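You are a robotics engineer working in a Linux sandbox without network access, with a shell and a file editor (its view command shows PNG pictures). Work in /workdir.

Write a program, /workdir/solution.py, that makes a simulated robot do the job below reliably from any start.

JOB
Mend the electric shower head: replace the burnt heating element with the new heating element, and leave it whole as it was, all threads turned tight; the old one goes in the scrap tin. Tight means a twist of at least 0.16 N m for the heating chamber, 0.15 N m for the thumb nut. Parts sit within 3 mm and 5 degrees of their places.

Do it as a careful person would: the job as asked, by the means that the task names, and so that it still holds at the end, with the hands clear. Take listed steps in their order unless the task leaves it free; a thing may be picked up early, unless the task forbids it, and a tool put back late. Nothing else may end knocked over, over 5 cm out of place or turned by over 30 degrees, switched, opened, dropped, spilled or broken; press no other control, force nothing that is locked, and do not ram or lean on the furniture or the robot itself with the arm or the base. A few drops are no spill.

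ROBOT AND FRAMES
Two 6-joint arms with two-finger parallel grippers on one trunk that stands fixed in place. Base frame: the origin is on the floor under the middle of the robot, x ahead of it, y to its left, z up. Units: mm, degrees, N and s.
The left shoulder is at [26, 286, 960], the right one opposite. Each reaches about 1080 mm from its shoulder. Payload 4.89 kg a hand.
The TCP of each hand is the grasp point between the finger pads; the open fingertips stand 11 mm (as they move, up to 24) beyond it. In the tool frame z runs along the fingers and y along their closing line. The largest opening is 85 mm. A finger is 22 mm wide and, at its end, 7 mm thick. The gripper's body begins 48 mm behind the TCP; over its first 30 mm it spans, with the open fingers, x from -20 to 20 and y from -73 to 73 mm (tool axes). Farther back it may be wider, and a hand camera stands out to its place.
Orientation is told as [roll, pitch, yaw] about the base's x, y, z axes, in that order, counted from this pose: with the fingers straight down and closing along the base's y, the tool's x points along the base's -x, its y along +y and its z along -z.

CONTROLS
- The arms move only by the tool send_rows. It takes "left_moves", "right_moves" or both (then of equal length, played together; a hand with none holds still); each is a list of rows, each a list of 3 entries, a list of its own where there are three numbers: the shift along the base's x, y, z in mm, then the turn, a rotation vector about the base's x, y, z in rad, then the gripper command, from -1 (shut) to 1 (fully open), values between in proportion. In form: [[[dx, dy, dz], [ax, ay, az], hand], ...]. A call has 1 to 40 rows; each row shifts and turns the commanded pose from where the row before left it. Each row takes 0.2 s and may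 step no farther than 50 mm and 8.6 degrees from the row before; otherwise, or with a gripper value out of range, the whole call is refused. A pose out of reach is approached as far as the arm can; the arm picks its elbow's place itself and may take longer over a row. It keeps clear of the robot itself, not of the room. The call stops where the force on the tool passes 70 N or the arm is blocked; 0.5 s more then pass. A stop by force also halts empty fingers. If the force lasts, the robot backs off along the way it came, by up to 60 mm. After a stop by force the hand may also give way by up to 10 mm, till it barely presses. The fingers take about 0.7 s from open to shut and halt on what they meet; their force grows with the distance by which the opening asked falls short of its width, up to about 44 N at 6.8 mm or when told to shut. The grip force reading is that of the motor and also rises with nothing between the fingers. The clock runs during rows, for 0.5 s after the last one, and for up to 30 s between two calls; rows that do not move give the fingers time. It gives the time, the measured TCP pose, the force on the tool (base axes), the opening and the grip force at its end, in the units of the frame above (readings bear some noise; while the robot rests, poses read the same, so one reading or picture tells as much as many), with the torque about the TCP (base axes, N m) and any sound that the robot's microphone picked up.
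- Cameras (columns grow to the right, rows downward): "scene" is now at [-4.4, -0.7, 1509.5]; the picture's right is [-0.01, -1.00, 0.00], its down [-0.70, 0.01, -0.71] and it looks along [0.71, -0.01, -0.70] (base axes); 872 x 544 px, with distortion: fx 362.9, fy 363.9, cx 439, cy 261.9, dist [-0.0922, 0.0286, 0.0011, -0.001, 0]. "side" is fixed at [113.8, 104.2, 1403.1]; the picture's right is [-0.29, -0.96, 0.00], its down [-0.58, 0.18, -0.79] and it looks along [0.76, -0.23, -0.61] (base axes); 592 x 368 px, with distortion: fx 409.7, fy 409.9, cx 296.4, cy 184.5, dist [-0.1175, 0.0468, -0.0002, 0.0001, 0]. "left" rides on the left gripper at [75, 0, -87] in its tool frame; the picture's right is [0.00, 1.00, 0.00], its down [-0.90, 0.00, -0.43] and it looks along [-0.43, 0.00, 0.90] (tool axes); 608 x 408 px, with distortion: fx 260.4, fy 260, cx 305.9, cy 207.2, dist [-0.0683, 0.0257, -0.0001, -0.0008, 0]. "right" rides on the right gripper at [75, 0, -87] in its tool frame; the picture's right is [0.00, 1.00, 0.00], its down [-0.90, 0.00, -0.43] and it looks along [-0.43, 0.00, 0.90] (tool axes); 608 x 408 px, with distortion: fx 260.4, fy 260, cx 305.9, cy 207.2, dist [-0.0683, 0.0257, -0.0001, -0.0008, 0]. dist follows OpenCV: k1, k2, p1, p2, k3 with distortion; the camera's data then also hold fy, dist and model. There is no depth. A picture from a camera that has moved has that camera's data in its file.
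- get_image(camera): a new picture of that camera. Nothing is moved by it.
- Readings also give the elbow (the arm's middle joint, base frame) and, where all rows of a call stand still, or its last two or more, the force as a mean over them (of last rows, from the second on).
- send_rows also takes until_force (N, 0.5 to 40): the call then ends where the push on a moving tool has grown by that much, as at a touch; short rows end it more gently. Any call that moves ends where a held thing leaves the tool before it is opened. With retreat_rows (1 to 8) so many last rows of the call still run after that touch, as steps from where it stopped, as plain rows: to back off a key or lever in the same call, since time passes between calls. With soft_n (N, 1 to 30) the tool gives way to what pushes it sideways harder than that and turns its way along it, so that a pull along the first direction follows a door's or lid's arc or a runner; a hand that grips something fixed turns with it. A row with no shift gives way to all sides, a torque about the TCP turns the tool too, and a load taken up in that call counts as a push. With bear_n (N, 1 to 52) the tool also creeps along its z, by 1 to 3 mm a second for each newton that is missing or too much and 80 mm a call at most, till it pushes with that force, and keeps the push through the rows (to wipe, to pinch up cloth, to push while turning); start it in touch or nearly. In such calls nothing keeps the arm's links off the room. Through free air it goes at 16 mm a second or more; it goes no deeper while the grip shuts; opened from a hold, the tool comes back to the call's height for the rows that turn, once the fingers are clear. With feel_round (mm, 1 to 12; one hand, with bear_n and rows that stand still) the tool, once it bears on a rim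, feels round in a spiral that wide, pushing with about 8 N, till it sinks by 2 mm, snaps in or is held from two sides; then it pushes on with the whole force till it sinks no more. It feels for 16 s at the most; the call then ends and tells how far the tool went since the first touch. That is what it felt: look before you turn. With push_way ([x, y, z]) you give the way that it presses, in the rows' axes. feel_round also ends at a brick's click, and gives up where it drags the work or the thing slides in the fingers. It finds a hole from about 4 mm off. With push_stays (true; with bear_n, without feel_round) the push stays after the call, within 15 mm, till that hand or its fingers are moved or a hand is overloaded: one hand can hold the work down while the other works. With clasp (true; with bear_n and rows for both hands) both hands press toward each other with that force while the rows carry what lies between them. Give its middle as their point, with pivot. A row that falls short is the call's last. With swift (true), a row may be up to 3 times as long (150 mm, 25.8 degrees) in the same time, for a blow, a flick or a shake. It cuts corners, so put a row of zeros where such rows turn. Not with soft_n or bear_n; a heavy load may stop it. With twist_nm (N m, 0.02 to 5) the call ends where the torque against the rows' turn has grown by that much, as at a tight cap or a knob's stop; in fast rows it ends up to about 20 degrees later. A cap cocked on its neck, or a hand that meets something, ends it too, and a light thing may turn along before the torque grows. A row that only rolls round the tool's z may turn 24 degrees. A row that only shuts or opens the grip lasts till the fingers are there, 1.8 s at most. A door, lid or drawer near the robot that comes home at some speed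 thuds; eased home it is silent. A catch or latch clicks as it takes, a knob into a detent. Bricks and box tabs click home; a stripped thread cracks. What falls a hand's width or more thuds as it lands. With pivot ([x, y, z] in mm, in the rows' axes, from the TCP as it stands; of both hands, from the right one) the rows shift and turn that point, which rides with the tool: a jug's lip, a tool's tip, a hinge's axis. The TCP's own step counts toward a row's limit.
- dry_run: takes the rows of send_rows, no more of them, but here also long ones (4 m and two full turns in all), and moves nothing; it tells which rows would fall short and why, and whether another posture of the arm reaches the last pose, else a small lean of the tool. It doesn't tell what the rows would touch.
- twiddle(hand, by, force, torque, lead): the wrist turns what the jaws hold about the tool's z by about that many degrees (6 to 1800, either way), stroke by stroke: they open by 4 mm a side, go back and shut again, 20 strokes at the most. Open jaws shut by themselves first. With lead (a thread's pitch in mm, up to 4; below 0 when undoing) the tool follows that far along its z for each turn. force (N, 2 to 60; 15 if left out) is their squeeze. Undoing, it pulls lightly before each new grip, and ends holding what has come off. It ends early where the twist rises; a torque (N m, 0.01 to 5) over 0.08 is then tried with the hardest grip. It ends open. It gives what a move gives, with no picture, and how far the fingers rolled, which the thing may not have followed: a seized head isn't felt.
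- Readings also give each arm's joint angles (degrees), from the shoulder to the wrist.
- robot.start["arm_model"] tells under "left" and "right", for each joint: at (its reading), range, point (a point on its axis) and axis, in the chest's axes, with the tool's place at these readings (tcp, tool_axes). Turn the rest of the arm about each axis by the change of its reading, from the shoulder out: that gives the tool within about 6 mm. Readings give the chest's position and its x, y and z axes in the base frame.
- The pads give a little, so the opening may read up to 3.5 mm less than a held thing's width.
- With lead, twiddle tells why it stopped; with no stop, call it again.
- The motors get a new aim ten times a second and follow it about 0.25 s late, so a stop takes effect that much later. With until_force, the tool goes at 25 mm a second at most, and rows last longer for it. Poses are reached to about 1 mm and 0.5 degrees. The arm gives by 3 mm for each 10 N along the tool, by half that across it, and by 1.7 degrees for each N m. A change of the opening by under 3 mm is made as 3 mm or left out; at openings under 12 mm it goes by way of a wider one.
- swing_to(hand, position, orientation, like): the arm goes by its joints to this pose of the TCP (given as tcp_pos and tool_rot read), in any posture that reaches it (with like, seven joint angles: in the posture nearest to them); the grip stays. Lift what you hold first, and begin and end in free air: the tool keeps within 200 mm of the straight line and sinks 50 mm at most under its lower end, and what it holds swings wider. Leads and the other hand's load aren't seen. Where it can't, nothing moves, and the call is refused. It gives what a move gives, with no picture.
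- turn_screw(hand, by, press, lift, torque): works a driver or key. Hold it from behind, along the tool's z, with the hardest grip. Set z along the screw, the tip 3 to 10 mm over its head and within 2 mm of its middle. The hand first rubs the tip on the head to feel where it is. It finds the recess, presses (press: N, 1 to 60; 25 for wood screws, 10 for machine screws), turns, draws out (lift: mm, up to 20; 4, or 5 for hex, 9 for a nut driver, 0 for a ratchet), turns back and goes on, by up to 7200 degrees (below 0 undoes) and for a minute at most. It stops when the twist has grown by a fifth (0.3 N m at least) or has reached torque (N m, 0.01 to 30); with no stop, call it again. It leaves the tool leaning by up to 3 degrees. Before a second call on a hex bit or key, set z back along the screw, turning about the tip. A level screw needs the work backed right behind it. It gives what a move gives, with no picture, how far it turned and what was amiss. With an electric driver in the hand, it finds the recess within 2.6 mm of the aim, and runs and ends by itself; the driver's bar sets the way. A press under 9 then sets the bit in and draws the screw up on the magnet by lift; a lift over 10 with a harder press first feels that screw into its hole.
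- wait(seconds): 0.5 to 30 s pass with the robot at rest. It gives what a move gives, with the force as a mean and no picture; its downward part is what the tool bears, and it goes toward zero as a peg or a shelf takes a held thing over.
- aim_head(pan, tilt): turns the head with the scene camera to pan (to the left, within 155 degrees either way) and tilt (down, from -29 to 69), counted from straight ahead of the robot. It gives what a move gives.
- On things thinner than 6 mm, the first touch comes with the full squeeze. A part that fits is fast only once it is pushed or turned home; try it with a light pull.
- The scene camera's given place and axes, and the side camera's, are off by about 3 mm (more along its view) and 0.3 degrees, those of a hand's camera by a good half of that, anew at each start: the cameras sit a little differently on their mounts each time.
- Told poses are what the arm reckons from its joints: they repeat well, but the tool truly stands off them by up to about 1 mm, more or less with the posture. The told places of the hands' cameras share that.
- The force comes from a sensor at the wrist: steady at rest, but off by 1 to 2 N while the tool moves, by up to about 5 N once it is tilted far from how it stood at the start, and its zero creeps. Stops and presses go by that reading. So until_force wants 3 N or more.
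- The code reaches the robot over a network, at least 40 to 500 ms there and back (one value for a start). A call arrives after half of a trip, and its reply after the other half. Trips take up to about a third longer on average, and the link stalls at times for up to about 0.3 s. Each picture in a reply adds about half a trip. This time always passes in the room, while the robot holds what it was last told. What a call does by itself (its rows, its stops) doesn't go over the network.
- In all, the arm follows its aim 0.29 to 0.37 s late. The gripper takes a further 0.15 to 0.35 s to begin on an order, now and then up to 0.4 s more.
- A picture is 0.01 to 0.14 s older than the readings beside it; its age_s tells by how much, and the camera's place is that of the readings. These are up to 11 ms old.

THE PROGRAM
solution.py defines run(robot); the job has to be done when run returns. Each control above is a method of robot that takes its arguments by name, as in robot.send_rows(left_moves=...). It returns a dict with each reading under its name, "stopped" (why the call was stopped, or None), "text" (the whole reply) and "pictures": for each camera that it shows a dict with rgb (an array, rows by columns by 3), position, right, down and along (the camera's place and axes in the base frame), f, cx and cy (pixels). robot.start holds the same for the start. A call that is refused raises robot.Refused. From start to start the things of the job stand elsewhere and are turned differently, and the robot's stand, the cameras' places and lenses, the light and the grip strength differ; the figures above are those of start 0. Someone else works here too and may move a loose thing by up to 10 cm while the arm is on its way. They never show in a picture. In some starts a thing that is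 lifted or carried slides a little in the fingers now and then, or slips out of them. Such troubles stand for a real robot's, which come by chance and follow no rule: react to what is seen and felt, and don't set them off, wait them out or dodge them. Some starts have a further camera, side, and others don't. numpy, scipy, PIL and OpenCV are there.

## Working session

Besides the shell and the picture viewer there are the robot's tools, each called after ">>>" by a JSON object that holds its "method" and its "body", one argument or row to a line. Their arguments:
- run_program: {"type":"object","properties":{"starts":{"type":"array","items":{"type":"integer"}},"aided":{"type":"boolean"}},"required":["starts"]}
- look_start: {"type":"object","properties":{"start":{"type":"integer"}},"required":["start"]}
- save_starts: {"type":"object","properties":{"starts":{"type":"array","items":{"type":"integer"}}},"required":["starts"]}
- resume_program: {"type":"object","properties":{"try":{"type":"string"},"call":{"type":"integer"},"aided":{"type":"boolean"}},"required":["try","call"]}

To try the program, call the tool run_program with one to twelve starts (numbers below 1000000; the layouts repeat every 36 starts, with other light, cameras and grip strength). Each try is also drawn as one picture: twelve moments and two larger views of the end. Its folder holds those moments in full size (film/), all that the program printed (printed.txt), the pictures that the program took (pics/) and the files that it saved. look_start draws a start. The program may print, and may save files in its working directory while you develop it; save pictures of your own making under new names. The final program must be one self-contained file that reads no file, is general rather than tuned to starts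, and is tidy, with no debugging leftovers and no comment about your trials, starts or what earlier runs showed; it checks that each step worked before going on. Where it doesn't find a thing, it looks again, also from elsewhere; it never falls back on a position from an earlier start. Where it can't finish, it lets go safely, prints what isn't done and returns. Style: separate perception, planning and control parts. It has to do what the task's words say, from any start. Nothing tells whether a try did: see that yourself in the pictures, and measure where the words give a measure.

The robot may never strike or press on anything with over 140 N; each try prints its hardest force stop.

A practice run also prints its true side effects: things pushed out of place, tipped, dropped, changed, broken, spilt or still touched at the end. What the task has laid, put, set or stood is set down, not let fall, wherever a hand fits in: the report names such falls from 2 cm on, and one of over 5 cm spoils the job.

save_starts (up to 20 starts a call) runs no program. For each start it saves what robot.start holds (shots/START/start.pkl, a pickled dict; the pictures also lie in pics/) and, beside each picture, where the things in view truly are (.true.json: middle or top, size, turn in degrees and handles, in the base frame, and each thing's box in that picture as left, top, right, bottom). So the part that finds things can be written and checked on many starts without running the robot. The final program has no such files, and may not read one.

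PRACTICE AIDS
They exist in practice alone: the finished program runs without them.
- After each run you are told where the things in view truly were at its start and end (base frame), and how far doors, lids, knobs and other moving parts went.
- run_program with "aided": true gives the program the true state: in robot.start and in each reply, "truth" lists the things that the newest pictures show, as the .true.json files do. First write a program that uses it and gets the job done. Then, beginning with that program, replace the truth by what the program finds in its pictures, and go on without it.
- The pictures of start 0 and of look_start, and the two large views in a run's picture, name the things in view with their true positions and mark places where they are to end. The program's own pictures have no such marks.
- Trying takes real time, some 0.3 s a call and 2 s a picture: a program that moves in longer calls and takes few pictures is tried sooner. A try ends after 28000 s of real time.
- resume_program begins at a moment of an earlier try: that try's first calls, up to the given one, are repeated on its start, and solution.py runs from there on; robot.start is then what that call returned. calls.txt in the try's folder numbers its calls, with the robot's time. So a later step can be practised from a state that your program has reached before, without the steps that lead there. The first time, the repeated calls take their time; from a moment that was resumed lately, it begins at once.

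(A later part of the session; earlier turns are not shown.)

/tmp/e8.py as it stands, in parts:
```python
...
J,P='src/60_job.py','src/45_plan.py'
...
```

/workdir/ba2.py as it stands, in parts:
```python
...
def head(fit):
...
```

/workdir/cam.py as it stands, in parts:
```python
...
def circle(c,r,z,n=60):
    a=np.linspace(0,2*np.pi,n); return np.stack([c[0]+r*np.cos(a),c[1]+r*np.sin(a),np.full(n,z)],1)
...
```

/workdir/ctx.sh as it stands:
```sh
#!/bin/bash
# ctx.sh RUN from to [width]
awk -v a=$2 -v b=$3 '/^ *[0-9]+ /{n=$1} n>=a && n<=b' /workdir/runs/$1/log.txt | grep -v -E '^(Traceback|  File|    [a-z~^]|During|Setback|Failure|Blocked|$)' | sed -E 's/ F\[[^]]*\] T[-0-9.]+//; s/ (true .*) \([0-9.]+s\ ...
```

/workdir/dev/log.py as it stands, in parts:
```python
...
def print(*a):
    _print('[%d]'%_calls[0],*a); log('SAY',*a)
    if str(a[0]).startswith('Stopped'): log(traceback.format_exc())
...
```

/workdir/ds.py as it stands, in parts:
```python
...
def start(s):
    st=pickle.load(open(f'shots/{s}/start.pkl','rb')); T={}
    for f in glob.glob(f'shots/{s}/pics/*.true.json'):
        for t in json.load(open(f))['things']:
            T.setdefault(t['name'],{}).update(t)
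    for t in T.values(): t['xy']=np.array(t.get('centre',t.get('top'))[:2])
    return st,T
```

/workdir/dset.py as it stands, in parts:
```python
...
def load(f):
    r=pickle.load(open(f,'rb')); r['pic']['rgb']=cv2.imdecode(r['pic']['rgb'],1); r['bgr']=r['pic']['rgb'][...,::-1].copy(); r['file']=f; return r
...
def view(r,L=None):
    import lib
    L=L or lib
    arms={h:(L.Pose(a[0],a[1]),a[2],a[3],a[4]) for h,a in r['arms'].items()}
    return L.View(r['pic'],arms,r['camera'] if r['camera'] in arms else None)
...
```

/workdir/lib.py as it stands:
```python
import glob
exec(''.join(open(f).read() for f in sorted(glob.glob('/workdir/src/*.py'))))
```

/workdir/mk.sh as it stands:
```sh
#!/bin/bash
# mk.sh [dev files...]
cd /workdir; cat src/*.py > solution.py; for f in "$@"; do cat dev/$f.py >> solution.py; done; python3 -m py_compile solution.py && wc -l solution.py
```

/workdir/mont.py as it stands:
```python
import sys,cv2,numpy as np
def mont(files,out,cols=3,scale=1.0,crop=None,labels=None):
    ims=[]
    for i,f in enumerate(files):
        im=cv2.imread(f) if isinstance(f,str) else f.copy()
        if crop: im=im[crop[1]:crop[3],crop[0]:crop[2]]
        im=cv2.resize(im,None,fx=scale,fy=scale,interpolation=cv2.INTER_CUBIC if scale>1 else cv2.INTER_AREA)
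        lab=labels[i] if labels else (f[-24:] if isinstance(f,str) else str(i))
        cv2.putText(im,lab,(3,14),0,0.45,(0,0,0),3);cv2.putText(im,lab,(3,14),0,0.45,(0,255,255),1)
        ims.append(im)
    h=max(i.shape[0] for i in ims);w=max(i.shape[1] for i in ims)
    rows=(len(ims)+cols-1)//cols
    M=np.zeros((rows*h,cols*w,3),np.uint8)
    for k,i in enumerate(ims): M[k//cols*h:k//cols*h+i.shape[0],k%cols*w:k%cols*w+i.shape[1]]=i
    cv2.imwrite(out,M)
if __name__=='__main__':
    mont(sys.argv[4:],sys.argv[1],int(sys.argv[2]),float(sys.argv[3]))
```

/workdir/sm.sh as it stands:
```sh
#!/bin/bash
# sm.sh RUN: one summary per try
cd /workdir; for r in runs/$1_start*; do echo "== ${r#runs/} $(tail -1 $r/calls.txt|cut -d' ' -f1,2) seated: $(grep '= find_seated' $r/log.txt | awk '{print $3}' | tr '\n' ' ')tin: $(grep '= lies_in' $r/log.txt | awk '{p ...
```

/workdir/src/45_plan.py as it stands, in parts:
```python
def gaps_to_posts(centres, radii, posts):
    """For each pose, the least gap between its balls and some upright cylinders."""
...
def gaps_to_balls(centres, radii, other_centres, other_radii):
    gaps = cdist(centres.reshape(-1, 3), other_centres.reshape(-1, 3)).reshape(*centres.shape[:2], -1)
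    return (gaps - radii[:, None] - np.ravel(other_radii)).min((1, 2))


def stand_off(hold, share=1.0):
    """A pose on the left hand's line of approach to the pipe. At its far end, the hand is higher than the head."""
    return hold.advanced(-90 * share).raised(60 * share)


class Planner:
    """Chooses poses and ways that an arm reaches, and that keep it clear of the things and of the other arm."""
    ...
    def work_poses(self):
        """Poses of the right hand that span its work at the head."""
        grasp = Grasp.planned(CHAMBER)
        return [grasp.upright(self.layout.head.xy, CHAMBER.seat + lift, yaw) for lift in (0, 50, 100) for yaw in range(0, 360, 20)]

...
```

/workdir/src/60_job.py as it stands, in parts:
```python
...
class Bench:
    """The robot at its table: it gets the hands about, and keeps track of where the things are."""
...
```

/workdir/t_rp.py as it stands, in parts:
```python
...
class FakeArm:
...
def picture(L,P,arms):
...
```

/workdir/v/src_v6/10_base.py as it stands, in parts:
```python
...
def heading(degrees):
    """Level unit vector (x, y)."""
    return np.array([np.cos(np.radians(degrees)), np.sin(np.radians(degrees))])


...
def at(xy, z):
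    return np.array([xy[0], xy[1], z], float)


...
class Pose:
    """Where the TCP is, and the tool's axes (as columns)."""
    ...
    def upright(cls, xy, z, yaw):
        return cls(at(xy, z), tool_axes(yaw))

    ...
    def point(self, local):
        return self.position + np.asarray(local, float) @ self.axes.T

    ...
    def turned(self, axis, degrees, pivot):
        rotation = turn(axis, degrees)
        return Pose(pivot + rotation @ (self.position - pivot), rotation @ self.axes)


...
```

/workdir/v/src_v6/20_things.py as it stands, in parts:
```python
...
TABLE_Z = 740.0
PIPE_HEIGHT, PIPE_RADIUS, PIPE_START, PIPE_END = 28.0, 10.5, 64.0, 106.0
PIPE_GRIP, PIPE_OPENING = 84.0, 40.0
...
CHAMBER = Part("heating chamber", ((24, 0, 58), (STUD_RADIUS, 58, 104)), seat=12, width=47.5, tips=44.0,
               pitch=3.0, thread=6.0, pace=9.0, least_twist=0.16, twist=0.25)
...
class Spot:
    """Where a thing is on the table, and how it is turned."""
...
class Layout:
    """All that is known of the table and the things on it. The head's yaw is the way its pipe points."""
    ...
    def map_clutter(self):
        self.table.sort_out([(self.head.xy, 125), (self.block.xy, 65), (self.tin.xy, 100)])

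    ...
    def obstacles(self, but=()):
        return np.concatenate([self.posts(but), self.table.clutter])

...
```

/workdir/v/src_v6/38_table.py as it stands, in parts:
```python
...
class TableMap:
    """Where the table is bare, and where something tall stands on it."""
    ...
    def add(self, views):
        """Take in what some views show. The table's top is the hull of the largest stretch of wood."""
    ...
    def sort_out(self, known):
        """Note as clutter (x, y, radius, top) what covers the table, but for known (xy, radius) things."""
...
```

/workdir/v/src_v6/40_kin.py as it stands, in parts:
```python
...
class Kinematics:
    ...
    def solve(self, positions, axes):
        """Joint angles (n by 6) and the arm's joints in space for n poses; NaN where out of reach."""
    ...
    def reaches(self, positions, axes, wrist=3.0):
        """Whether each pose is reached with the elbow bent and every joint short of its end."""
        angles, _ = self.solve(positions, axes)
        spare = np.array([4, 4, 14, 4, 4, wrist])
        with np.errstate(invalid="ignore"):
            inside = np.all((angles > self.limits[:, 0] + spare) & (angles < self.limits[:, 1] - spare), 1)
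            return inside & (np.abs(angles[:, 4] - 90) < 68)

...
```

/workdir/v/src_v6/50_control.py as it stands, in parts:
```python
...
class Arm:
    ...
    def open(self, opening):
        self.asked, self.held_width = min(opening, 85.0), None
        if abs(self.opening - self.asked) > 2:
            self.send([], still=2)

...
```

>>> {"method": "run_program", "body": {
  "starts": [309,302,312,313,314,315,316,317,318,319,320,321],
  "aided": true
}}

```text
start 309: the program ran to its end; ended at 873 s after 383 calls; force stops 0; side effects: none; picture: runs/025_start309/film.png
truly, at the start (base frame, mm): shower body middle [810.0, -169.0, 765.0], turned -36.0 degrees; spray face middle [823.0, -179.0, 814.0], turned -36.0 degrees; seal ring middle [823.0, -179.0, 842.0], turned -36.0 degrees; new heating element middle [604.0, 173.0, 775.0], turned -42.0 degrees; thumb nut middle [823.0, -179.0, 853.0], turned -36.0 degrees; scrap tin top [1004.0, -174.0, 744.0], turned -38.0 degrees; spares block middle [604.0, 173.0, 750.0], turned -42.0 degrees
truly, at the end (base frame, mm): shower body middle [809.0, -169.0, 765.0], turned -36.0 degrees; spray face middle [823.0, -179.0, 814.0], turned -47.0 degrees; seal ring middle [822.0, -178.0, 842.0], turned -70.0 degrees; new heating element middle [822.0, -179.0, 780.0], turned -38.0 degrees; heating chamber middle [822.0, -179.0, 804.0], turned -46.0 degrees; thumb nut middle [822.0, -179.0, 853.0], turned 96.0 degrees; burnt heating element middle [1001.0, -180.0, 757.0], turned 139.0 degrees; scrap tin top [1004.0, -174.0, 744.0], turned -38.0 degrees; scrap tin middle [1004.0, -174.0, 756.0], turned -38.0 degrees; woven napkin middle [570.0, 531.0, 768.0], its own corners [[625.0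, 546.0, 765.0], [527.0, 523.0, 740.0], [583.0, 448.0, 740.0], [668.0, 562.0, 740.0]], 23% lying open; spares block middle [604.0, 173.0, 750.0], turned -42.0 degrees; leaflet middle [975.0, 224.0, 873.0], turned -52.0 degrees

start 302: the program ran to its end; ended at 383 s after 188 calls; force stops 0; side effects: none; picture: runs/025_start302/film.png
truly, at the start (base frame, mm): shower body middle [837.0, -203.0, 765.0], turned -11.0 degrees; spray face middle [854.0, -206.0, 814.0], turned -11.0 degrees; seal ring middle [854.0, -206.0, 842.0], turned -11.0 degrees; new heating element middle [671.0, 108.0, 775.0], turned -54.0 degrees; thumb nut middle [854.0, -206.0, 853.0], turned -11.0 degrees; scrap tin top [1070.0, -241.0, 744.0], turned -25.0 degrees; spares block middle [671.0, 108.0, 750.0], turned -54.0 degrees
truly, at the end (base frame, mm): shower body middle [838.0, -205.0, 765.0], turned -11.0 degrees; sieve disc middle [950.0, -340.0, 747.0], turned -11.0 degrees; spray face middle [734.0, -27.0, 764.0], turned 50.0 degrees; seal ring middle [817.0, -98.0, 744.0], turned -71.0 degrees; new heating element middle [671.0, 108.0, 775.0], turned -54.0 degrees; heating chamber middle [854.0, -29.0, 792.0], turned -95.0 degrees; thumb nut middle [865.0, -315.0, 747.0], turned 104.0 degrees; burnt heating element middle [661.0, -113.0, 766.0], turned -20.0 degrees; scrap tin top [1070.0, -241.0, 744.0], turned -25.0 degrees; spares block middle [671.0, 108.0, 750.0], turned -54.0 degrees; woven napkin middle [640.0, 460.0, 768.0], its own corners [[696.0, 475.0, 765.0], [598.0, 453.0, 740.0], [654.0, 377.0, 740.0], [738.0, 491.0, 740.0]], 23% lying open
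[175] Setback: the right hand has no free way.
[181] Setback: the right hand has no free way.
[181] Setback: the right hand has no free way.
[181] Setback: the right hand has no free way.
[181] Setback: the right hand has no free way.
[181] Setback: the right hand has no free way.
[181] Stopped: the right hand has no free way. Not done: scrap the burnt heating element, plug in the new heating element, put back the heating chamber, put back the sieve disc, put back the spray face, put back the seal ring, put back the thumb nut.

start 312: the program ran to its end; ended at 822 s after 389 calls; force stops 0; side effects: none; picture: runs/025_start312/film.png
truly, at the start (base frame, mm): shower body middle [799.0, -192.0, 765.0], turned -113.0 degrees; spray face middle [793.0, -207.0, 814.0], turned -113.0 degrees; seal ring middle [793.0, -207.0, 842.0], turned -113.0 degrees; new heating element middle [661.0, 74.0, 775.0], turned -72.0 degrees; thumb nut middle [793.0, -207.0, 853.0], turned -113.0 degrees; scrap tin top [1022.0, -264.0, 744.0], turned -47.0 degrees; spares block middle [661.0, 74.0, 750.0], turned -72.0 degrees; woven napkin middle [605.0, 425.0, 768.0], its own corners [[661.0, 440.0, 765.0], [562.0, 417.0, 740.0], [618.0, 342.0, 740.0], [703.0, 456.0, 740.0]], 23% lying open
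truly, at the end (base frame, mm): shower body middle [797.0, -193.0, 765.0], turned -112.0 degrees; spray face middle [791.0, -208.0, 814.0], turned -124.0 degrees; seal ring middle [791.0, -209.0, 842.0], turned -92.0 degrees; new heating element middle [791.0, -208.0, 780.0], turned -113.0 degrees; heating chamber middle [791.0, -208.0, 804.0], turned 93.0 degrees; thumb nut middle [791.0, -208.0, 853.0], turned 62.0 degrees; burnt heating element middle [1040.0, -279.0, 757.0], turned -29.0 degrees; scrap tin top [1021.0, -265.0, 744.0], turned -47.0 degrees; scrap tin middle [1021.0, -265.0, 756.0], turned -47.0 degrees; woven napkin middle [605.0, 425.0, 768.0], its own corners [[661.0, 440.0, 765.0], [562.0, 417.0, 740.0], [618.0, 342.0, 740.0], [703.0, 456.0, 740.0]], 23% lying open; spares block middle [661.0, 74.0, 750.0], turned -72.0 degrees; leaflet middle [1029.0, 82.0, 873.0], turned -50.0 degrees
[299] Setback: the seal ring was not where it had been.

start 313: the program ran to its end; ended at 790 s after 376 calls; force stops 0; side effects: none; picture: runs/025_start313/film.png
truly, at the start (base frame, mm): shower body middle [831.0, -59.0, 765.0], turned -24.0 degrees; spray face middle [846.0, -65.0, 814.0], turned -24.0 degrees; seal ring middle [846.0, -65.0, 842.0], turned -24.0 degrees; new heating element middle [609.0, 121.0, 775.0], turned -64.0 degrees; thumb nut middle [846.0, -65.0, 853.0], turned -24.0 degrees; scrap tin top [1013.0, -226.0, 744.0], turned -81.0 degrees; woven napkin middle [570.0, 460.0, 768.0], its own corners [[625.0, 475.0, 765.0], [527.0, 453.0, 740.0], [583.0, 377.0, 740.0], [668.0, 491.0, 740.0]], 23% lying open; spares block middle [609.0, 121.0, 750.0], turned -64.0 degrees
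truly, at the end (base frame, mm): shower body middle [830.0, -61.0, 765.0], turned -25.0 degrees; spray face middle [844.0, -68.0, 814.0], turned -31.0 degrees; seal ring middle [844.0, -68.0, 842.0], turned -34.0 degrees; new heating element middle [845.0, -68.0, 780.0], turned -23.0 degrees; heating chamber middle [845.0, -68.0, 804.0], turned -88.0 degrees; thumb nut middle [845.0, -68.0, 853.0], turned 114.0 degrees; burnt heating element middle [1008.0, -249.0, 757.0], turned 103.0 degrees; scrap tin top [1012.0, -226.0, 744.0], turned -81.0 degrees; leaflet middle [990.0, 124.0, 873.0], turned -32.0 degrees; scrap tin middle [1012.0, -226.0, 756.0], turned -81.0 degrees; woven napkin middle [570.0, 460.0, 768.0], its own corners [[625.0, 475.0, 765.0], [527.0, 453.0, 740.0], [583.0, 377.0, 740.0], [668.0, 491.0, 740.0]], 23% lying open; spares block middle [609.0, 121.0, 750.0], turned -64.0 degrees

start 314: the program ran to its end; ended at 763 s after 376 calls; force stops 0; side effects: none; picture: runs/025_start314/film.png
truly, at the start (base frame, mm): shower body middle [802.0, -57.0, 765.0], turned -32.0 degrees; spray face middle [816.0, -66.0, 814.0], turned -32.0 degrees; seal ring middle [816.0, -66.0, 842.0], turned -32.0 degrees; new heating element middle [613.0, 113.0, 775.0], turned -62.0 degrees; thumb nut middle [816.0, -66.0, 853.0], turned -32.0 degrees; scrap tin top [998.0, -216.0, 744.0], turned -31.0 degrees; spares block middle [613.0, 113.0, 750.0], turned -62.0 degrees; woven napkin middle [570.0, 460.0, 768.0], its own corners [[625.0, 475.0, 765.0], [527.0, 453.0, 740.0], [583.0, 377.0, 740.0], [668.0, 491.0, 740.0]], 23% lying open
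truly, at the end (base frame, mm): shower body middle [801.0, -60.0, 765.0], turned -32.0 degrees; spray face middle [814.0, -69.0, 814.0], turned -43.0 degrees; new heating element middle [815.0, -69.0, 780.0], turned -32.0 degrees; heating chamber middle [815.0, -69.0, 804.0], turned 81.0 degrees; thumb nut middle [815.0, -69.0, 853.0], turned -156.0 degrees; burnt heating element middle [975.0, -197.0, 757.0], turned -35.0 degrees; scrap tin top [997.0, -216.0, 744.0], turned -31.0 degrees; leaflet middle [974.0, 123.0, 873.0], turned -46.0 degrees; scrap tin middle [997.0, -216.0, 756.0], turned -31.0 degrees; woven napkin middle [570.0, 460.0, 768.0], its own corners [[625.0, 475.0, 765.0], [527.0, 453.0, 740.0], [583.0, 377.0, 740.0], [668.0, 491.0, 740.0]], 23% lying open; spares block middle [613.0, 113.0, 750.0], turned -62.0 degrees

start 315: the program ran to its end; ended at 779 s after 384 calls; force stops 0; side effects: none; picture: runs/025_start315/film.png
truly, at the start (base frame, mm): shower body middle [466.0, -571.0, 765.0], turned -108.0 degrees; spray face middle [461.0, -586.0, 814.0], turned -108.0 degrees; seal ring middle [461.0, -586.0, 842.0], turned -108.0 degrees; new heating element middle [531.0, -252.0, 775.0], turned -73.0 degrees; thumb nut middle [461.0, -586.0, 853.0], turned -108.0 degrees; scrap tin top [526.0, -771.0, 744.0], turned -95.0 degrees; spares block middle [531.0, -252.0, 750.0], turned -73.0 degrees; woven napkin middle [728.0, 23.0, 768.0], its own corners [[778.0, -6.0, 765.0], [693.0, 48.0, 740.0], [679.0, -45.0, 740.0], [819.0, -24.0, 740.0]], 23% lying open
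truly, at the end (base frame, mm): shower body middle [467.0, -571.0, 765.0], turned -110.0 degrees; spray face middle [461.0, -587.0, 814.0], turned -119.0 degrees; seal ring middle [461.0, -586.0, 842.0], turned -118.0 degrees; new heating element middle [461.0, -587.0, 780.0], turned -112.0 degrees; heating chamber middle [461.0, -587.0, 804.0], turned -18.0 degrees; thumb nut middle [461.0, -587.0, 853.0], turned -155.0 degrees; burnt heating element middle [522.0, -771.0, 757.0], turned 85.0 degrees; scrap tin top [526.0, -771.0, 744.0], turned -95.0 degrees; scrap tin middle [526.0, -771.0, 756.0], turned -95.0 degrees; leaflet middle [808.0, -494.0, 873.0], turned -88.0 degrees; spares block middle [531.0, -252.0, 750.0], turned -73.0 degrees
[268] Setback: the sieve disc was not where it had been.

start 316: the program ran to its end; ended at 822 s after 396 calls; force stops 0; side effects: none; picture: runs/025_start316/film.png
truly, at the start (base frame, mm): shower body middle [809.0, -125.0, 765.0], turned 13.0 degrees; spray face middle [825.0, -121.0, 814.0], turned 13.0 degrees; seal ring middle [825.0, -121.0, 842.0], turned 13.0 degrees; new heating element middle [613.0, 120.0, 775.0], turned -49.0 degrees; thumb nut middle [825.0, -121.0, 853.0], turned 13.0 degrees; scrap tin top [985.0, -223.0, 744.0], turned -64.0 degrees; spares block middle [613.0, 120.0, 750.0], turned -49.0 degrees; woven napkin middle [570.0, 460.0, 768.0], its own corners [[625.0, 475.0, 765.0], [527.0, 453.0, 740.0], [583.0, 377.0, 740.0], [668.0, 491.0, 740.0]], 23% lying open
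truly, at the end (base frame, mm): shower body middle [809.0, -126.0, 765.0], turned 13.0 degrees; spray face middle [825.0, -122.0, 814.0], turned -157.0 degrees; seal ring middle [825.0, -122.0, 842.0], turned -5.0 degrees; new heating element middle [825.0, -122.0, 780.0], turned -168.0 degrees; heating chamber middle [825.0, -122.0, 804.0], turned -73.0 degrees; thumb nut middle [825.0, -122.0, 853.0], turned 152.0 degrees; burnt heating element middle [959.0, -187.0, 756.0], turned 118.0 degrees; scrap tin top [985.0, -223.0, 744.0], turned -64.0 degrees; scrap tin middle [985.0, -223.0, 756.0], turned -64.0 degrees; woven napkin middle [570.0, 460.0, 768.0], its own corners [[625.0, 475.0, 765.0], [527.0, 453.0, 740.0], [583.0, 377.0, 740.0], [668.0, 491.0, 740.0]], 23% lying open; leaflet middle [998.0, 146.0, 873.0], turned -59.0 degrees; spares block middle [613.0, 120.0, 750.0], turned -49.0 degrees
[105] Setback: what the right hand held has slipped out.

start 317: the program ran to its end; ended at 837 s after 396 calls; force stops 0; side effects: none; picture: runs/025_start317/film.png
truly, at the start (base frame, mm): shower body middle [755.0, -11.0, 765.0], turned -23.0 degrees; spray face middle [770.0, -17.0, 814.0], turned -23.0 degrees; seal ring middle [770.0, -17.0, 842.0], turned -23.0 degrees; new heating element middle [614.0, 132.0, 775.0], turned -41.0 degrees; thumb nut middle [770.0, -17.0, 853.0], turned -23.0 degrees; scrap tin top [991.0, -247.0, 744.0], turned -32.0 degrees; spares block middle [614.0, 132.0, 750.0], turned -41.0 degrees; woven napkin middle [570.0, 460.0, 768.0], its own corners [[625.0, 475.0, 765.0], [527.0, 453.0, 740.0], [583.0, 377.0, 740.0], [668.0, 491.0, 740.0]], 23% lying open
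truly, at the end (base frame, mm): shower body middle [755.0, -10.0, 765.0], turned -23.0 degrees; spray face middle [770.0, -17.0, 814.0], turned -31.0 degrees; seal ring middle [771.0, -16.0, 842.0], turned -54.0 degrees; new heating element middle [770.0, -17.0, 780.0], turned -22.0 degrees; heating chamber middle [770.0, -17.0, 804.0], turned -99.0 degrees; thumb nut middle [770.0, -17.0, 853.0], turned -2.0 degrees; burnt heating element middle [955.0, -224.0, 756.0], turned -36.0 degrees; scrap tin top [991.0, -247.0, 744.0], turned -32.0 degrees; leaflet middle [969.0, 142.0, 873.0], turned -48.0 degrees; spares block middle [614.0, 131.0, 750.0], turned -41.0 degrees; woven napkin middle [570.0, 460.0, 768.0], its own corners [[625.0, 475.0, 765.0], [527.0, 453.0, 740.0], [583.0, 377.0, 740.0], [668.0, 491.0, 740.0]], 23% lying open; scrap tin middle [991.0, -247.0, 756.0], turned -32.0 degrees
[270] Setback: what the right hand held has slipped out.

start 318: the program ran to its end; ended at 747 s after 369 calls; force stops 0; side effects: none; picture: runs/025_start318/film.png
truly, at the start (base frame, mm): shower body middle [808.0, -61.0, 765.0], turned -73.0 degrees; spray face middle [813.0, -77.0, 814.0], turned -73.0 degrees; seal ring middle [813.0, -77.0, 842.0], turned -73.0 degrees; new heating element middle [624.0, 128.0, 775.0], turned -47.0 degrees; thumb nut middle [813.0, -77.0, 853.0], turned -73.0 degrees; scrap tin top [995.0, -234.0, 744.0], turned -34.0 degrees; spares block middle [624.0, 128.0, 750.0], turned -47.0 degrees; woven napkin middle [570.0, 460.0, 768.0], its own corners [[625.0, 475.0, 765.0], [527.0, 453.0, 740.0], [583.0, 377.0, 740.0], [668.0, 491.0, 740.0]], 23% lying open
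truly, at the end (base frame, mm): shower body middle [808.0, -61.0, 765.0], turned -73.0 degrees; spray face middle [812.0, -77.0, 814.0], turned -81.0 degrees; seal ring middle [814.0, -77.0, 842.0], turned -86.0 degrees; new heating element middle [813.0, -77.0, 780.0], turned -72.0 degrees; heating chamber middle [813.0, -77.0, 804.0], turned -8.0 degrees; thumb nut middle [813.0, -77.0, 853.0], turned 59.0 degrees; burnt heating element middle [980.0, -229.0, 757.0], turned -41.0 degrees; scrap tin top [995.0, -234.0, 744.0], turned -34.0 degrees; leaflet middle [997.0, 134.0, 873.0], turned -51.0 degrees; scrap tin middle [995.0, -234.0, 756.0], turned -34.0 degrees; woven napkin middle [570.0, 460.0, 768.0], its own corners [[625.0, 475.0, 765.0], [527.0, 453.0, 740.0], [583.0, 377.0, 740.0], [668.0, 491.0, 740.0]], 23% lying open; spares block middle [624.0, 128.0, 750.0], turned -47.0 degrees

start 319: the program ran to its end; ended at 896 s after 395 calls; force stops 0; side effects: none; picture: runs/025_start319/film.png
truly, at the start (base frame, mm): shower body middle [852.0, -167.0, 765.0], turned -29.0 degrees; spray face middle [867.0, -175.0, 814.0], turned -29.0 degrees; seal ring middle [867.0, -175.0, 842.0], turned -29.0 degrees; new heating element middle [653.0, 3.0, 775.0], turned -35.0 degrees; thumb nut middle [867.0, -175.0, 853.0], turned -29.0 degrees; scrap tin top [1034.0, -317.0, 744.0], turned -13.0 degrees; spares block middle [653.0, 3.0, 750.0], turned -35.0 degrees; woven napkin middle [605.0, 354.0, 768.0], its own corners [[661.0, 369.0, 765.0], [562.0, 347.0, 740.0], [618.0, 271.0, 740.0], [703.0, 385.0, 740.0]], 23% lying open
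truly, at the end (base frame, mm): shower body middle [851.0, -171.0, 765.0], turned -30.0 degrees; spray face middle [865.0, -179.0, 814.0], turned -40.0 degrees; seal ring middle [865.0, -179.0, 842.0], turned -44.0 degrees; new heating element middle [865.0, -179.0, 780.0], turned -28.0 degrees; heating chamber middle [865.0, -179.0, 804.0], turned 45.0 degrees; thumb nut middle [865.0, -179.0, 853.0], turned -151.0 degrees; burnt heating element middle [1017.0, -305.0, 757.0], turned -103.0 degrees; scrap tin top [1034.0, -317.0, 744.0], turned -13.0 degrees; leaflet middle [1011.0, 37.0, 873.0], turned -57.0 degrees; scrap tin middle [1034.0, -317.0, 756.0], turned -13.0 degrees; spares block middle [653.0, 2.0, 750.0], turned -35.0 degrees; woven napkin middle [605.0, 354.0, 768.0], its own corners [[661.0, 369.0, 765.0], [562.0, 347.0, 740.0], [618.0, 271.0, 740.0], [703.0, 385.0, 740.0]], 23% lying open

start 320: the program ran to its end; ended at 106 s after 33 calls; force stops 0; side effects: none; picture: runs/025_start320/film.png
truly, at the start (base frame, mm): shower body middle [702.0, -72.0, 765.0], turned 21.0 degrees; spray face middle [718.0, -66.0, 814.0], turned 21.0 degrees; seal ring middle [718.0, -66.0, 842.0], turned 21.0 degrees; new heating element middle [610.0, 106.0, 775.0], turned -60.0 degrees; thumb nut middle [718.0, -66.0, 853.0], turned 21.0 degrees; scrap tin top [1007.0, -222.0, 744.0], turned -72.0 degrees; spares block middle [610.0, 106.0, 750.0], turned -60.0 degrees; woven napkin middle [570.0, 460.0, 768.0], its own corners [[625.0, 475.0, 765.0], [527.0, 453.0, 740.0], [583.0, 377.0, 740.0], [668.0, 491.0, 740.0]], 23% lying open; leaflet middle [970.0, 134.0, 873.0], turned -57.0 degrees
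truly, at the end (base frame, mm): shower body middle [704.0, -73.0, 765.0], turned 22.0 degrees; spray face middle [719.0, -67.0, 814.0], turned 22.0 degrees; seal ring middle [719.0, -67.0, 842.0], turned 22.0 degrees; new heating element middle [610.0, 106.0, 775.0], turned -60.0 degrees; heating chamber middle [719.0, -67.0, 804.0], turned 22.0 degrees; thumb nut middle [719.0, -67.0, 853.0], turned 22.0 degrees; scrap tin top [1007.0, -222.0, 744.0], turned -72.0 degrees; spares block middle [610.0, 106.0, 750.0], turned -60.0 degrees; woven napkin middle [570.0, 460.0, 768.0], its own corners [[625.0, 475.0, 765.0], [527.0, 453.0, 740.0], [583.0, 377.0, 740.0], [668.0, 491.0, 740.0]], 23% lying open; leaflet middle [970.0, 134.0, 873.0], turned -57.0 degrees; scrap tin middle [1007.0, -222.0, 756.0], turned -72.0 degrees
[31] Stopped: the left hand cannot reach the shower head's pipe. Not done: take off the thumb nut, take off the seal ring, take off the spray face, take off the sieve disc, take off the heating chamber, scrap the burnt heating element, plug in the new heating element, put back the heating chamber, put back the sieve disc, put back the spray face, put back the seal ring, put back the thumb nut.

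start 321: the program ran to its end; ended at 772 s after 387 calls; force stops 0; side effects: none; picture: runs/025_start321/film.png
truly, at the start (base frame, mm): shower body middle [782.0, -92.0, 765.0], turned 8.0 degrees; spray face middle [798.0, -90.0, 814.0], turned 8.0 degrees; seal ring middle [798.0, -90.0, 842.0], turned 8.0 degrees; new heating element middle [590.0, 192.0, 775.0], turned -54.0 degrees; thumb nut middle [798.0, -90.0, 853.0], turned 8.0 degrees; scrap tin top [1021.0, -158.0, 744.0], turned -53.0 degrees; spares block middle [590.0, 192.0, 750.0], turned -54.0 degrees
truly, at the end (base frame, mm): shower body middle [783.0, -92.0, 765.0], turned 8.0 degrees; spray face middle [799.0, -90.0, 814.0], turned 2.0 degrees; seal ring middle [800.0, -90.0, 842.0], turned 143.0 degrees; new heating element middle [799.0, -90.0, 780.0], turned 9.0 degrees; heating chamber middle [799.0, -90.0, 804.0], turned -79.0 degrees; thumb nut middle [799.0, -90.0, 853.0], turned 16.0 degrees; burnt heating element middle [1011.0, -167.0, 757.0], turned -57.0 degrees; scrap tin top [1021.0, -159.0, 744.0], turned -53.0 degrees; scrap tin middle [1021.0, -159.0, 756.0], turned -53.0 degrees; woven napkin middle [570.0, 531.0, 768.0], its own corners [[625.0, 546.0, 765.0], [527.0, 523.0, 740.0], [583.0, 448.0, 740.0], [668.0, 562.0, 740.0]], 23% lying open; leaflet middle [1001.0, 205.0, 873.0], turned -48.0 degrees; spares block middle [590.0, 192.0, 750.0], turned -54.0 degrees
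[297] Setback: the seal ring was not where it had been.
```

```bash
cd /workdir; ./sm.sh 025; grep -H NOWAY runs/025_start*/log.txt | cut -c1-200; ./ctx.sh 025_start320 19 33 260
```

```text
== 025_start302 188 383.1 seated: tin:  None:  wind 0 pecks 0  pop, 7say 0stop
== 025_start309 383 872.6 seated: 0.9 -0.5 1.2 -0.0 1.3 0.1 tin: T None:  wind 6 pecks 6 nut T0.26 n12; chamber T0.25 n3;  pop,snap, 0say 0stop
== 025_start312 389 821.6 seated: 1.0 0.4 0.7 0.2 0.4 0.1 tin: T None: near, wind 0 pecks 6 nut T0.26 n13; chamber T0.27 n4;  pop,snap, 1say 0stop
== 025_start313 376 790.3 seated: 0.2 -0.0 1.0 0.4 0.4 -0.0 tin: T None:  wind 2 pecks 6 nut T0.28 n12; chamber T0.27 n5;  pop,snap, 0say 0stop
== 025_start314 376 762.7 seated: 0.1 -0.1 1.1 0.8 0.3 -1.2 tin: T None:  wind 0 pecks 6 nut T0.31 n8; chamber T0.26 n4;  pop,snap, 0say 0stop
== 025_start315 384 779.4 seated: 1.2 -0.0 0.7 0.4 0.2 -1.2 tin: T None: near, wind 5 pecks 6 nut T0.26 n12; chamber T0.29 n5;  pop,snap, 1say 0stop
== 025_start316 396 822.0 seated: 0.5 0.1 0.9 0.2 1.0 0.7 tin: T None:  wind 3 pecks 7 nut T0.27 n12; chamber T0.30 n4;  pop,snap, 1say 1stop
== 025_start317 396 837.1 seated: 1.1 -0.5 1.0 0.6 -0.7 -1.5 tin: T None:  wind 3 pecks 6 nut T0.24 n8; chamber T0.28 n5;  pop,snap, 1say 1stop
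== 025_start318 369 746.7 seated: 0.1 -0.2 0.7 -0.3 -0.9 -1.5 tin: T None:  wind 0 pecks 6 nut T0.27 n8; chamber T0.29 n4;  pop,snap, 0say 0stop
== 025_start319 395 896.2 seated: 0.4 -0.6 1.2 -0.3 -0.5 2.2 tin: T None:  wind 2 pecks 6 nut T0.16 n19; chamber T0.28 n4;  pop,snap, 0say 0stop
== 025_start320 33 105.7 seated: tin:  None:  wind 0 pecks 0   1say 0stop
== 025_start321 387 771.7 seated: 0.0 -0.1 0.8 0.3 -0.7 0.7 tin: T None: near, wind 0 pecks 6 nut T0.25 n11; chamber T0.26 n4;  pop,snap, 1say 0stop
runs/025_start302/log.txt:    NOWAY 1 right burnt:scrap/hover [1056. -260.  867.] [14.9 52.2]
runs/025_start302/log.txt:    NOWAY 2 right burnt:scrap/hover [1056. -260.  879.] [85.2 63. ]
runs/025_start302/log.txt:    NOWAY 3 right burnt:scrap/hover [1056. -260.  891.] [85.2 74.1]
runs/025_start302/log.txt:    NOWAY 4 right burnt:scrap/hover [1056. -260.  903.] [  85.2 -999. ]
runs/025_start302/log.txt:    NOWAY 5 right burnt:scrap/hover [1056. -260.  915.] [  85.2 -999. ]
runs/025_start302/log.txt:    NOWAY 6 right burnt:scrap/hover [1056. -260.  927.] [  85.2 -999. ]
runs/025_start320/log.txt:    NOWAY 1 right nut:take_off/over_head/draw_back/release_head [718. -67. 900.] [85.2 -0.2]
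 19 PIC d013 right survey/seek_thing/seek
    = find_within Spot(1005.9,-224.1,-71.6) true scrap tin [1007.0,-222.0] -72.0
20 62 nut:take_off R n2 g43 > p[920.1,-242.8,960.4] y12 w43.6
21 67 nut:take_off/over_head/draw_back R n1 d[-1.6,0.7,0.0] g43 > p[918.0,-242.6,960.2] y11 w43.6
22 69 nut:take_off/over_head/draw_back/near_pipe L n2 g40 > p[450.1,419.8,1080.6] y0 w40.4
23 76 nut:take_off/over_head/draw_back/near_pipe L n22 d[163.2,-527.6,-153.0] w[26,-7,-156] g40 > p[613.6,-108.2,926.9] y-159 w40.4
24 83 nut:take_off/over_head/draw_back/close_on_pipe L n30 d[23.1,9.1,-146.5] g40 unti=12.0 > p[638.7,-99.3,780.2] y-158 w40.4
25 84 nut:take_off/over_head/draw_back/close_on_pipe L n2 g0 > p[638.5,-99.1,779.3] y-158 w20.8
26 85 nut:take_off/over_head/draw_back L n1 d[0.7,-0.3,0.0] g0 > p[639.3,-99.3,779.6] y-158 w20.8
27 87 nut:take_off/over_head/draw_back/release_head L n2 g40 > p[639.4,-99.3,779.6] y-158 w40.0
    NOWAY 1 right nut:take_off/over_head/draw_back/release_head [718. -67. 900.] [85.2 -0.2]
28 90 nut:take_off/over_head/draw_back/release_head L n10 d[-22.9,-8.7,146.6] g40 > p[615.6,-108.2,927.2] y-158 w40.0
29 95 nut:take_off/over_head/draw_back/release_head/go_left L n22 d[-166.5,528.3,153.2] w[-26,7,156] g40 > p[448.4,419.8,1079.4] y-0 w40.0
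30 96 nut:take_off/over_head/draw_back/release_head/go_left L n1 d[1.6,0.2,0.6] g40 > p[450.7,420.6,1080.3] y-0 w40.0
31 100 nut:take_off/over_head R n12 d[-199.3,175.5,-58.0] w[0,0,-80] g43 > p[719.2,-67.6,902.2] y-68 w43.6
SAY Stopped: the left hand cannot reach the shower head's pipe. Not done: take off the thumb nut, take off the seal ring, take off the spray face, take off the sieve disc, take off the heating chamber, scrap the burnt heating element, plug in the new heating e
                    ~~~~~~~~~~~~~~~~~~~~~~~~^^^^^^^^^^^^^
<run_path>.Failure: the left hand cannot reach the shower head's pipe
32 104 withdraw/get_clear/rise R n2 d[0.0,0.0,16.0] g43 > p[718.5,-67.4,918.4] y-68 w43.6
33 106 withdraw/rise R n3 d[0.0,0.0,42.0] g43 > p[718.8,-67.4,960.1] y-68 w43.6
```

```bash
cd /workdir; ./mk.sh; cat ds.py | head -30; cat dset.py; cat > t_hp.py <<'E'
from t_rp import *
d='runs/025_start320'
fs=sorted(glob.glob(d+'/d*.pkl')); st,T=ds.start(320%36)
L=Layout(TableMap()); L.table.add([dset.view(dset.load(f)) for f in fs[:11]])
L.head=Spot(np.array([718.,-66]),-159.); L.block=Spot(np.array([610.,106]),-60.); L.tin=Spot(np.array([1007.,-222]),-72.); L.map_clutter()
arms=dict(left=FakeArm(st,'left',Bench.LEFT_REST,40),right=FakeArm(st,'right',Pose.upright(L.head.xy,900,L.head.yaw+90),40))
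self=P=Planner(L,arms); print(arms['right'].model.limits, arms['right'].model.upper,arms['right'].model.fore)
right_poses=P.work_poses(); head=L.head
pipe, across = at(heading(head.yaw), 0), at(heading(head.yaw + 90), 0)
grip = head.point(PIPE_GRIP, 0, PIPE_HEIGHT)
centres, radii = self.right.model.balls([p.position for p in right_poses], [p.axes for p in right_poses], CHAMBER.width + 16)
posts=L.obstacles(but=('pipe',)); rows=[]
for lean, roll, flip in product(range(-12, 86, 4), range(-64, 65, 8), (0, 180)):
    pose = Pose.upright(grip, grip[2] + 13.0, head.yaw + flip).turned(across, lean, grip).turned(pipe, roll, grip)
    way = [stand_off(pose, share) for share in (0, 0.15, 0.3, 0.5, 1)]
    positions, axes = [p.position for p in way], [p.axes for p in way]
    if not self.left.model.reaches(positions, axes, wrist=12.0).all(): continue
    balls, sizes = self.left.model.balls(positions, axes, PIPE_OPENING)
    to_things = gaps_to_posts(balls, sizes, posts).min()
    to_table = (balls[..., 2] - sizes).min() - TABLE_Z
    tr = gaps_to_balls(balls[::2], sizes, centres, np.broadcast_to(radii, centres.shape[:2]))
    rows.append((min(to_things - 4, to_table - 1, tr.min() - 8),lean,roll,flip,to_things,to_table,*tr,*self.left.model.solve(pose.position,pose.axes)[0][0]))
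for r in sorted(rows,reverse=True)[:22]: print(np.round(r).astype(int))
E
python3 t_hp.py
```

```text
1953 solution.py
import pickle,json,glob,numpy as np
def start(s):
    st=pickle.load(open(f'shots/{s}/start.pkl','rb')); T={}
    for f in glob.glob(f'shots/{s}/pics/*.true.json'):
        for t in json.load(open(f))['things']:
            T.setdefault(t['name'],{}).update(t)
    for t in T.values(): t['xy']=np.array(t.get('centre',t.get('top'))[:2])
    return st,T
import pickle, glob, cv2, numpy as np, os
def load(f):
    r=pickle.load(open(f,'rb')); r['pic']['rgb']=cv2.imdecode(r['pic']['rgb'],1); r['bgr']=r['pic']['rgb'][...,::-1].copy(); r['file']=f; return r
def files(run): return sorted(glob.glob('runs/%s*/d*.pkl'%run))
def view(r,L=None):
    import lib
    L=L or lib
    arms={h:(L.Pose(a[0],a[1]),a[2],a[3],a[4]) for h,a in r['arms'].items()}
    return L.View(r['pic'],arms,r['camera'] if r['camera'] in arms else None)
def crop(r,v,point,half,size=360):
    u=v.project(np.array(point,float)); s=size/2/half
    M=np.array([[s,0,size/2-s*u[0]],[0,s,size/2-s*u[1]]])
    return cv2.warpAffine(r['bgr'],M,(size,size),flags=cv2.INTER_CUBIC),M
[[-170.  170.]
 [ -95.  112.]
 [   2.  164.]
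 [ -66.  273.]
 [-170.  170.]
 [-175.  175.]] 424.9916501791831 392.04974867113526
[ -2  20  48 180   4  -1  23  12  10  28  54 103 207  78  63]
[  -2   20   48    0   21   -1   16    8   10   28   54  103  207   78
 -117]
[  -2   24   48    0   10   -1   20   13   15   29   55  103  209   83
 -115]
[ -3  16  48 180  11   0  19   6   5  26  53 103 204  74  62]
[ -3   8  56 180  21  -1  14   7   5  22  56 102 208  60  62]
[  -3    8   56    0   21   -1   14    7    5   22   56  102  208   60
 -118]
[ -3  12  56 180  19  -2  17  11  11  23  56 103 212  64  64]
[  -3   12   56    0   21   -2   17   11   11   23   56  103  212   64
 -116]
[ -3  16  56 180  10  -2  20  16  14  25  57 103 215  69  65]
[  -3   16   56    0   21   -2   20   16   14   25   57  103  215   69
 -115]
[ -3  20  56 180   3  -2  24  21  18  26  58 103 217  74  67]
[  -3   20   56    0   21   -2   24   21   18   26   58  103  217   74
 -113]
[  -3   24   56    0   17   -2   27   25   21   28   58  103  220   79
 -112]
[  -3   16   48    0   22    0    9    5    5   26   53  103  204   74
 -118]
[ -4  20  40 180   4   1  10   4   5  29  51 102 196  83  61]
[  -4   28   40    0    0    1    7    5   17   32   53  101  201   92
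 -117]
[ -5  24  48 180  -1  -1  26  19  15  29  55 103 209  83  65]
[  -5   28   56    0   -1   -2   31   29   26   30   59  102  222   84
 -111]
[ -7  24  40 180  -3   1  16  11  11  31  52 102 199  88  62]
[ -7   0  64 180   4  -6  12   7   5  18  61  99 212  46  62]
[  -7    0   64    0    4   -6   12    7    5   18   61   99  212   46
 -118]
[ -8   4  56 180  18  -1  11   1   0  21  56 102 204  55  59]
```

```bash
cd /workdir; cat >> t_hp.py <<'E'
print()
for r in rows:
    if r[2] in(-16,0,16) and r[1] in(32,40,48,56,64) : print(np.round(r).astype(int))
cv2.imwrite('v/m1.png',picture(L,P,arms))
print(len(L.table.clutter)); c=L.table.clutter; print(c[np.linalg.norm(c[:,:2]-L.head.xy,axis=1)<260])
E
python3 t_hp.py | tail -n +29
```

```text
[ -4  20  40 180   4   1  10   4   5  29  51 102 196  83  61]
[  -4   28   40    0    0    1    7    5   17   32   53  101  201   92
 -117]
[ -5  24  48 180  -1  -1  26  19  15  29  55 103 209  83  65]
[  -5   28   56    0   -1   -2   31   29   26   30   59  102  222   84
 -111]
[ -7  24  40 180  -3   1  16  11  11  31  52 102 199  88  62]
[ -7   0  64 180   4  -6  12   7   5  18  61  99 212  46  62]
[  -7    0   64    0    4   -6   12    7    5   18   61   99  212   46
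 -118]
[ -8   4  56 180  18  -1  11   1   0  21  56 102 204  55  59]

[ -59   32  -16    0  -13    8  -27  -15  -51   43   56   70  127  125
 -122]
[-59  32 -16 180 -30   8   2   0 -51  43  56  70 127 125  58]
[ -55   32    0    0   -5   15  -36  -24  -47   41   51   82  150  118
 -123]
[-32  32   0 180 -28  15  -2   2 -20  41  51  82 150 118  57]
[ -37   32   16    0    1    8  -29  -16  -11   38   50   92  172  110
 -122]
[-35  32  16 180 -31   8   3   6  -2  38  50  92 172 110  58]
[ -28   40  -16    0  -24    8  -19   -2   -8   44   56   73  135  132
 -123]
[-31  40 -16 180 -27   8  17  23  -8  44  56  73 135 132  57]
[ -38   40    0    0  -15   14  -28   -7  -30   43   53   83  157  125
 -123]
[-36  40   0 180 -32  14  13  19  10  43  53  83 157 125  57]
[ -27   40   16    0  -11    8  -19   -2   -3   41   53   92  178  118
 -121]
[-36  40  16 180 -32   8  17  24  19  41  53  92 178 118  59]
[ -32   48  -16    0  -28    8   -3   15   21   46   58   75  144  139
 -125]
[-37  48 -16 180 -33   8  32  41  37  46  58  75 144 139  55]
[ -30   48    0    0  -26   14  -10   11   -1   45   56   84  165  133
 -124]
[-39  48   0 180 -35  14  29  37  38  45  56  84 165 133  56]
[ -28   48   16    0  -24    8   -3   15   16   43   56   90  184  126
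 -122]
[-35  48  16 180 -31   8  31  40  38  43  56  90 184 126  58]
[ -38   56  -16    0  -34    8   15   33   46   47   61   77  155  146
 -129]
[-38  56 -16 180 -34   0  39  46  49  47  61  77 155 146  51]
[ -35   56    0    0  -31   14    8   28   28   46   60   83  173  140
 -127]
[-39  56   0 180 -35   0  43  51  53  46  60  83 173 140  53]
[ -42   56   16    0  -38    8   15   33   40   45   60   88  190  134
 -123]
[-42  56  16 180 -38   0  39  46  49  45  60  88 190 134  57]
[ -49   64  -16    0  -45    8   33   50   59   48   65   77  167  152
 -136]
[-49  64 -16 180 -45 -17  39  50  59  48  65  77 167 152  44]
[ -60   64    0    0  -56   14   27   46   58   48   65   80  182  147
 -132]
[-60  64   0 180 -56 -18  42  55  63  48  65  80 182 147  48]
[ -59   64   16    0  -55   -2   34   50   59   47   65   83  196  142
 -126]
[-59  64  16 180 -55 -17  38  50  59  47  65  83 196 142  54]
536
[[ 470. -100.   12.  830.]
 [ 470.  -85.   12.  830.]
 [ 485. -115.   12.  830.]
 [ 500. -130.   12.  830.]
 [ 515. -145.   12.  830.]
 [ 515. -130.   12.  830.]
 [ 530. -160.   12.  830.]
 [ 530. -145.   12.  830.]
 [ 545. -175.   12.  830.]
 [ 545. -160.   12.  830.]
 [ 560. -190.   12.  830.]
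 [ 560. -175.   12.  830.]
 [ 575. -205.   12.  830.]
 [ 575. -190.   12.  830.]
 [ 590. -220.   12.  830.]
 [ 590. -205.   12.  830.]
 [ 605. -235.   12.  830.]
 [ 605. -220.   12.  830.]
 [ 620. -250.   12.  830.]
 [ 620. -235.   12.  830.]
 [ 635. -265.   12.  830.]
 [ 635. -250.   12.  830.]
 [ 650. -280.   12.  830.]
 [ 650. -265.   12.  830.]
 [ 665. -295.   12.  830.]
 [ 665. -280.   12.  830.]
 [ 680. -310.   12.  830.]
 [ 680. -295.   12.  830.]
 [ 695. -310.   12.  830.]
 [ 710. -325.   12.  830.]
 [ 890.  125.   12.  830.]
 [ 905.  110.   12.  830.]
 [ 935.  -40.   12.  830.]
 [ 935.  -25.   12.  830.]
 [ 935.  -10.   12.  830.]
 [ 950.  -40.   12.  830.]
 [ 950.  -25.   12.  830.]
 [ 965.  -40.   12.  830.]]
```

View /workdir/runs/025_start320/film.png

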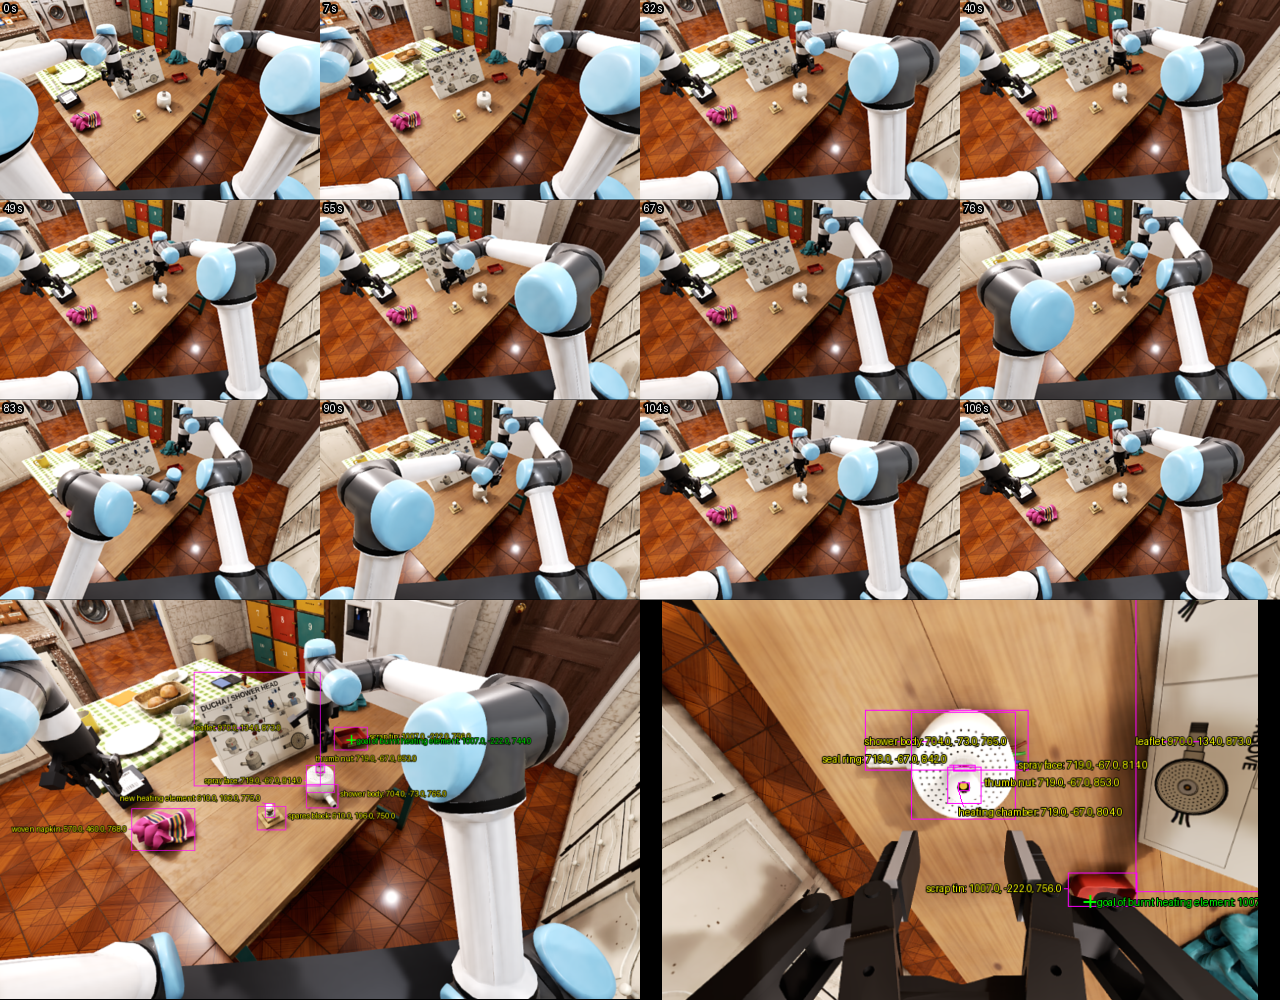

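```bash
cd /workdir; cat > t_map.py <<'E'
import dset,glob,sys,pickle
from lib import *
from mont import mont
def table(d):
    fs=sorted(glob.glob(d+'/d*.pkl')); M=TableMap(); vs=[]
    for f in fs[:16]:
        r=dset.load(f)
        if r['where'] in('survey','survey/measure_head'): vs.append(dset.view(r))
        else:
            if r['head'] and r['block']: last=r
    M.add(vs); r=pickle.load(open(fs[min(len(fs)-1,16)],'rb'))
    M.sort_out([(r['head'][0],125),(r['block'][0],65),(r['tin'][0],100)]); return M,r
def draw(M,r,k=2):
    im=np.dstack([np.clip(M.floor*40,0,255),M.top*50+np.clip(M.wood*25,0,150),M.bare*120]).astype(np.uint8)
    im=cv2.resize(im,None,fx=k,fy=k,interpolation=cv2.INTER_NEAREST)
    px=lambda xy:(int((xy[1]+1150)/5*k),int((xy[0]-200)/5*k))
    for x,y,_,t in M.clutter: cv2.circle(im,px((x,y)),1,(255,255,255) if t<835 else (0,0,255),-1)
    for n in('head','block','tin'): cv2.circle(im,px(r[n][0]),8,(255,255,0),1)
    return np.ascontiguousarray(im[::-1,::-1])
if __name__=='__main__':
    ds=[d for a in sys.argv[2:] for d in sorted(glob.glob('runs/'+a))]
    mont([draw(*table(d),k=float(2 if len(ds)<5 else 1)) for d in ds],'v/m1.png',int(sys.argv[1]),1,None,[d[5:] for d in ds])
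E
python3 t_map.py 2 025_start320 025_start321 025_start302 025_start315
```

```text
(no output)
```

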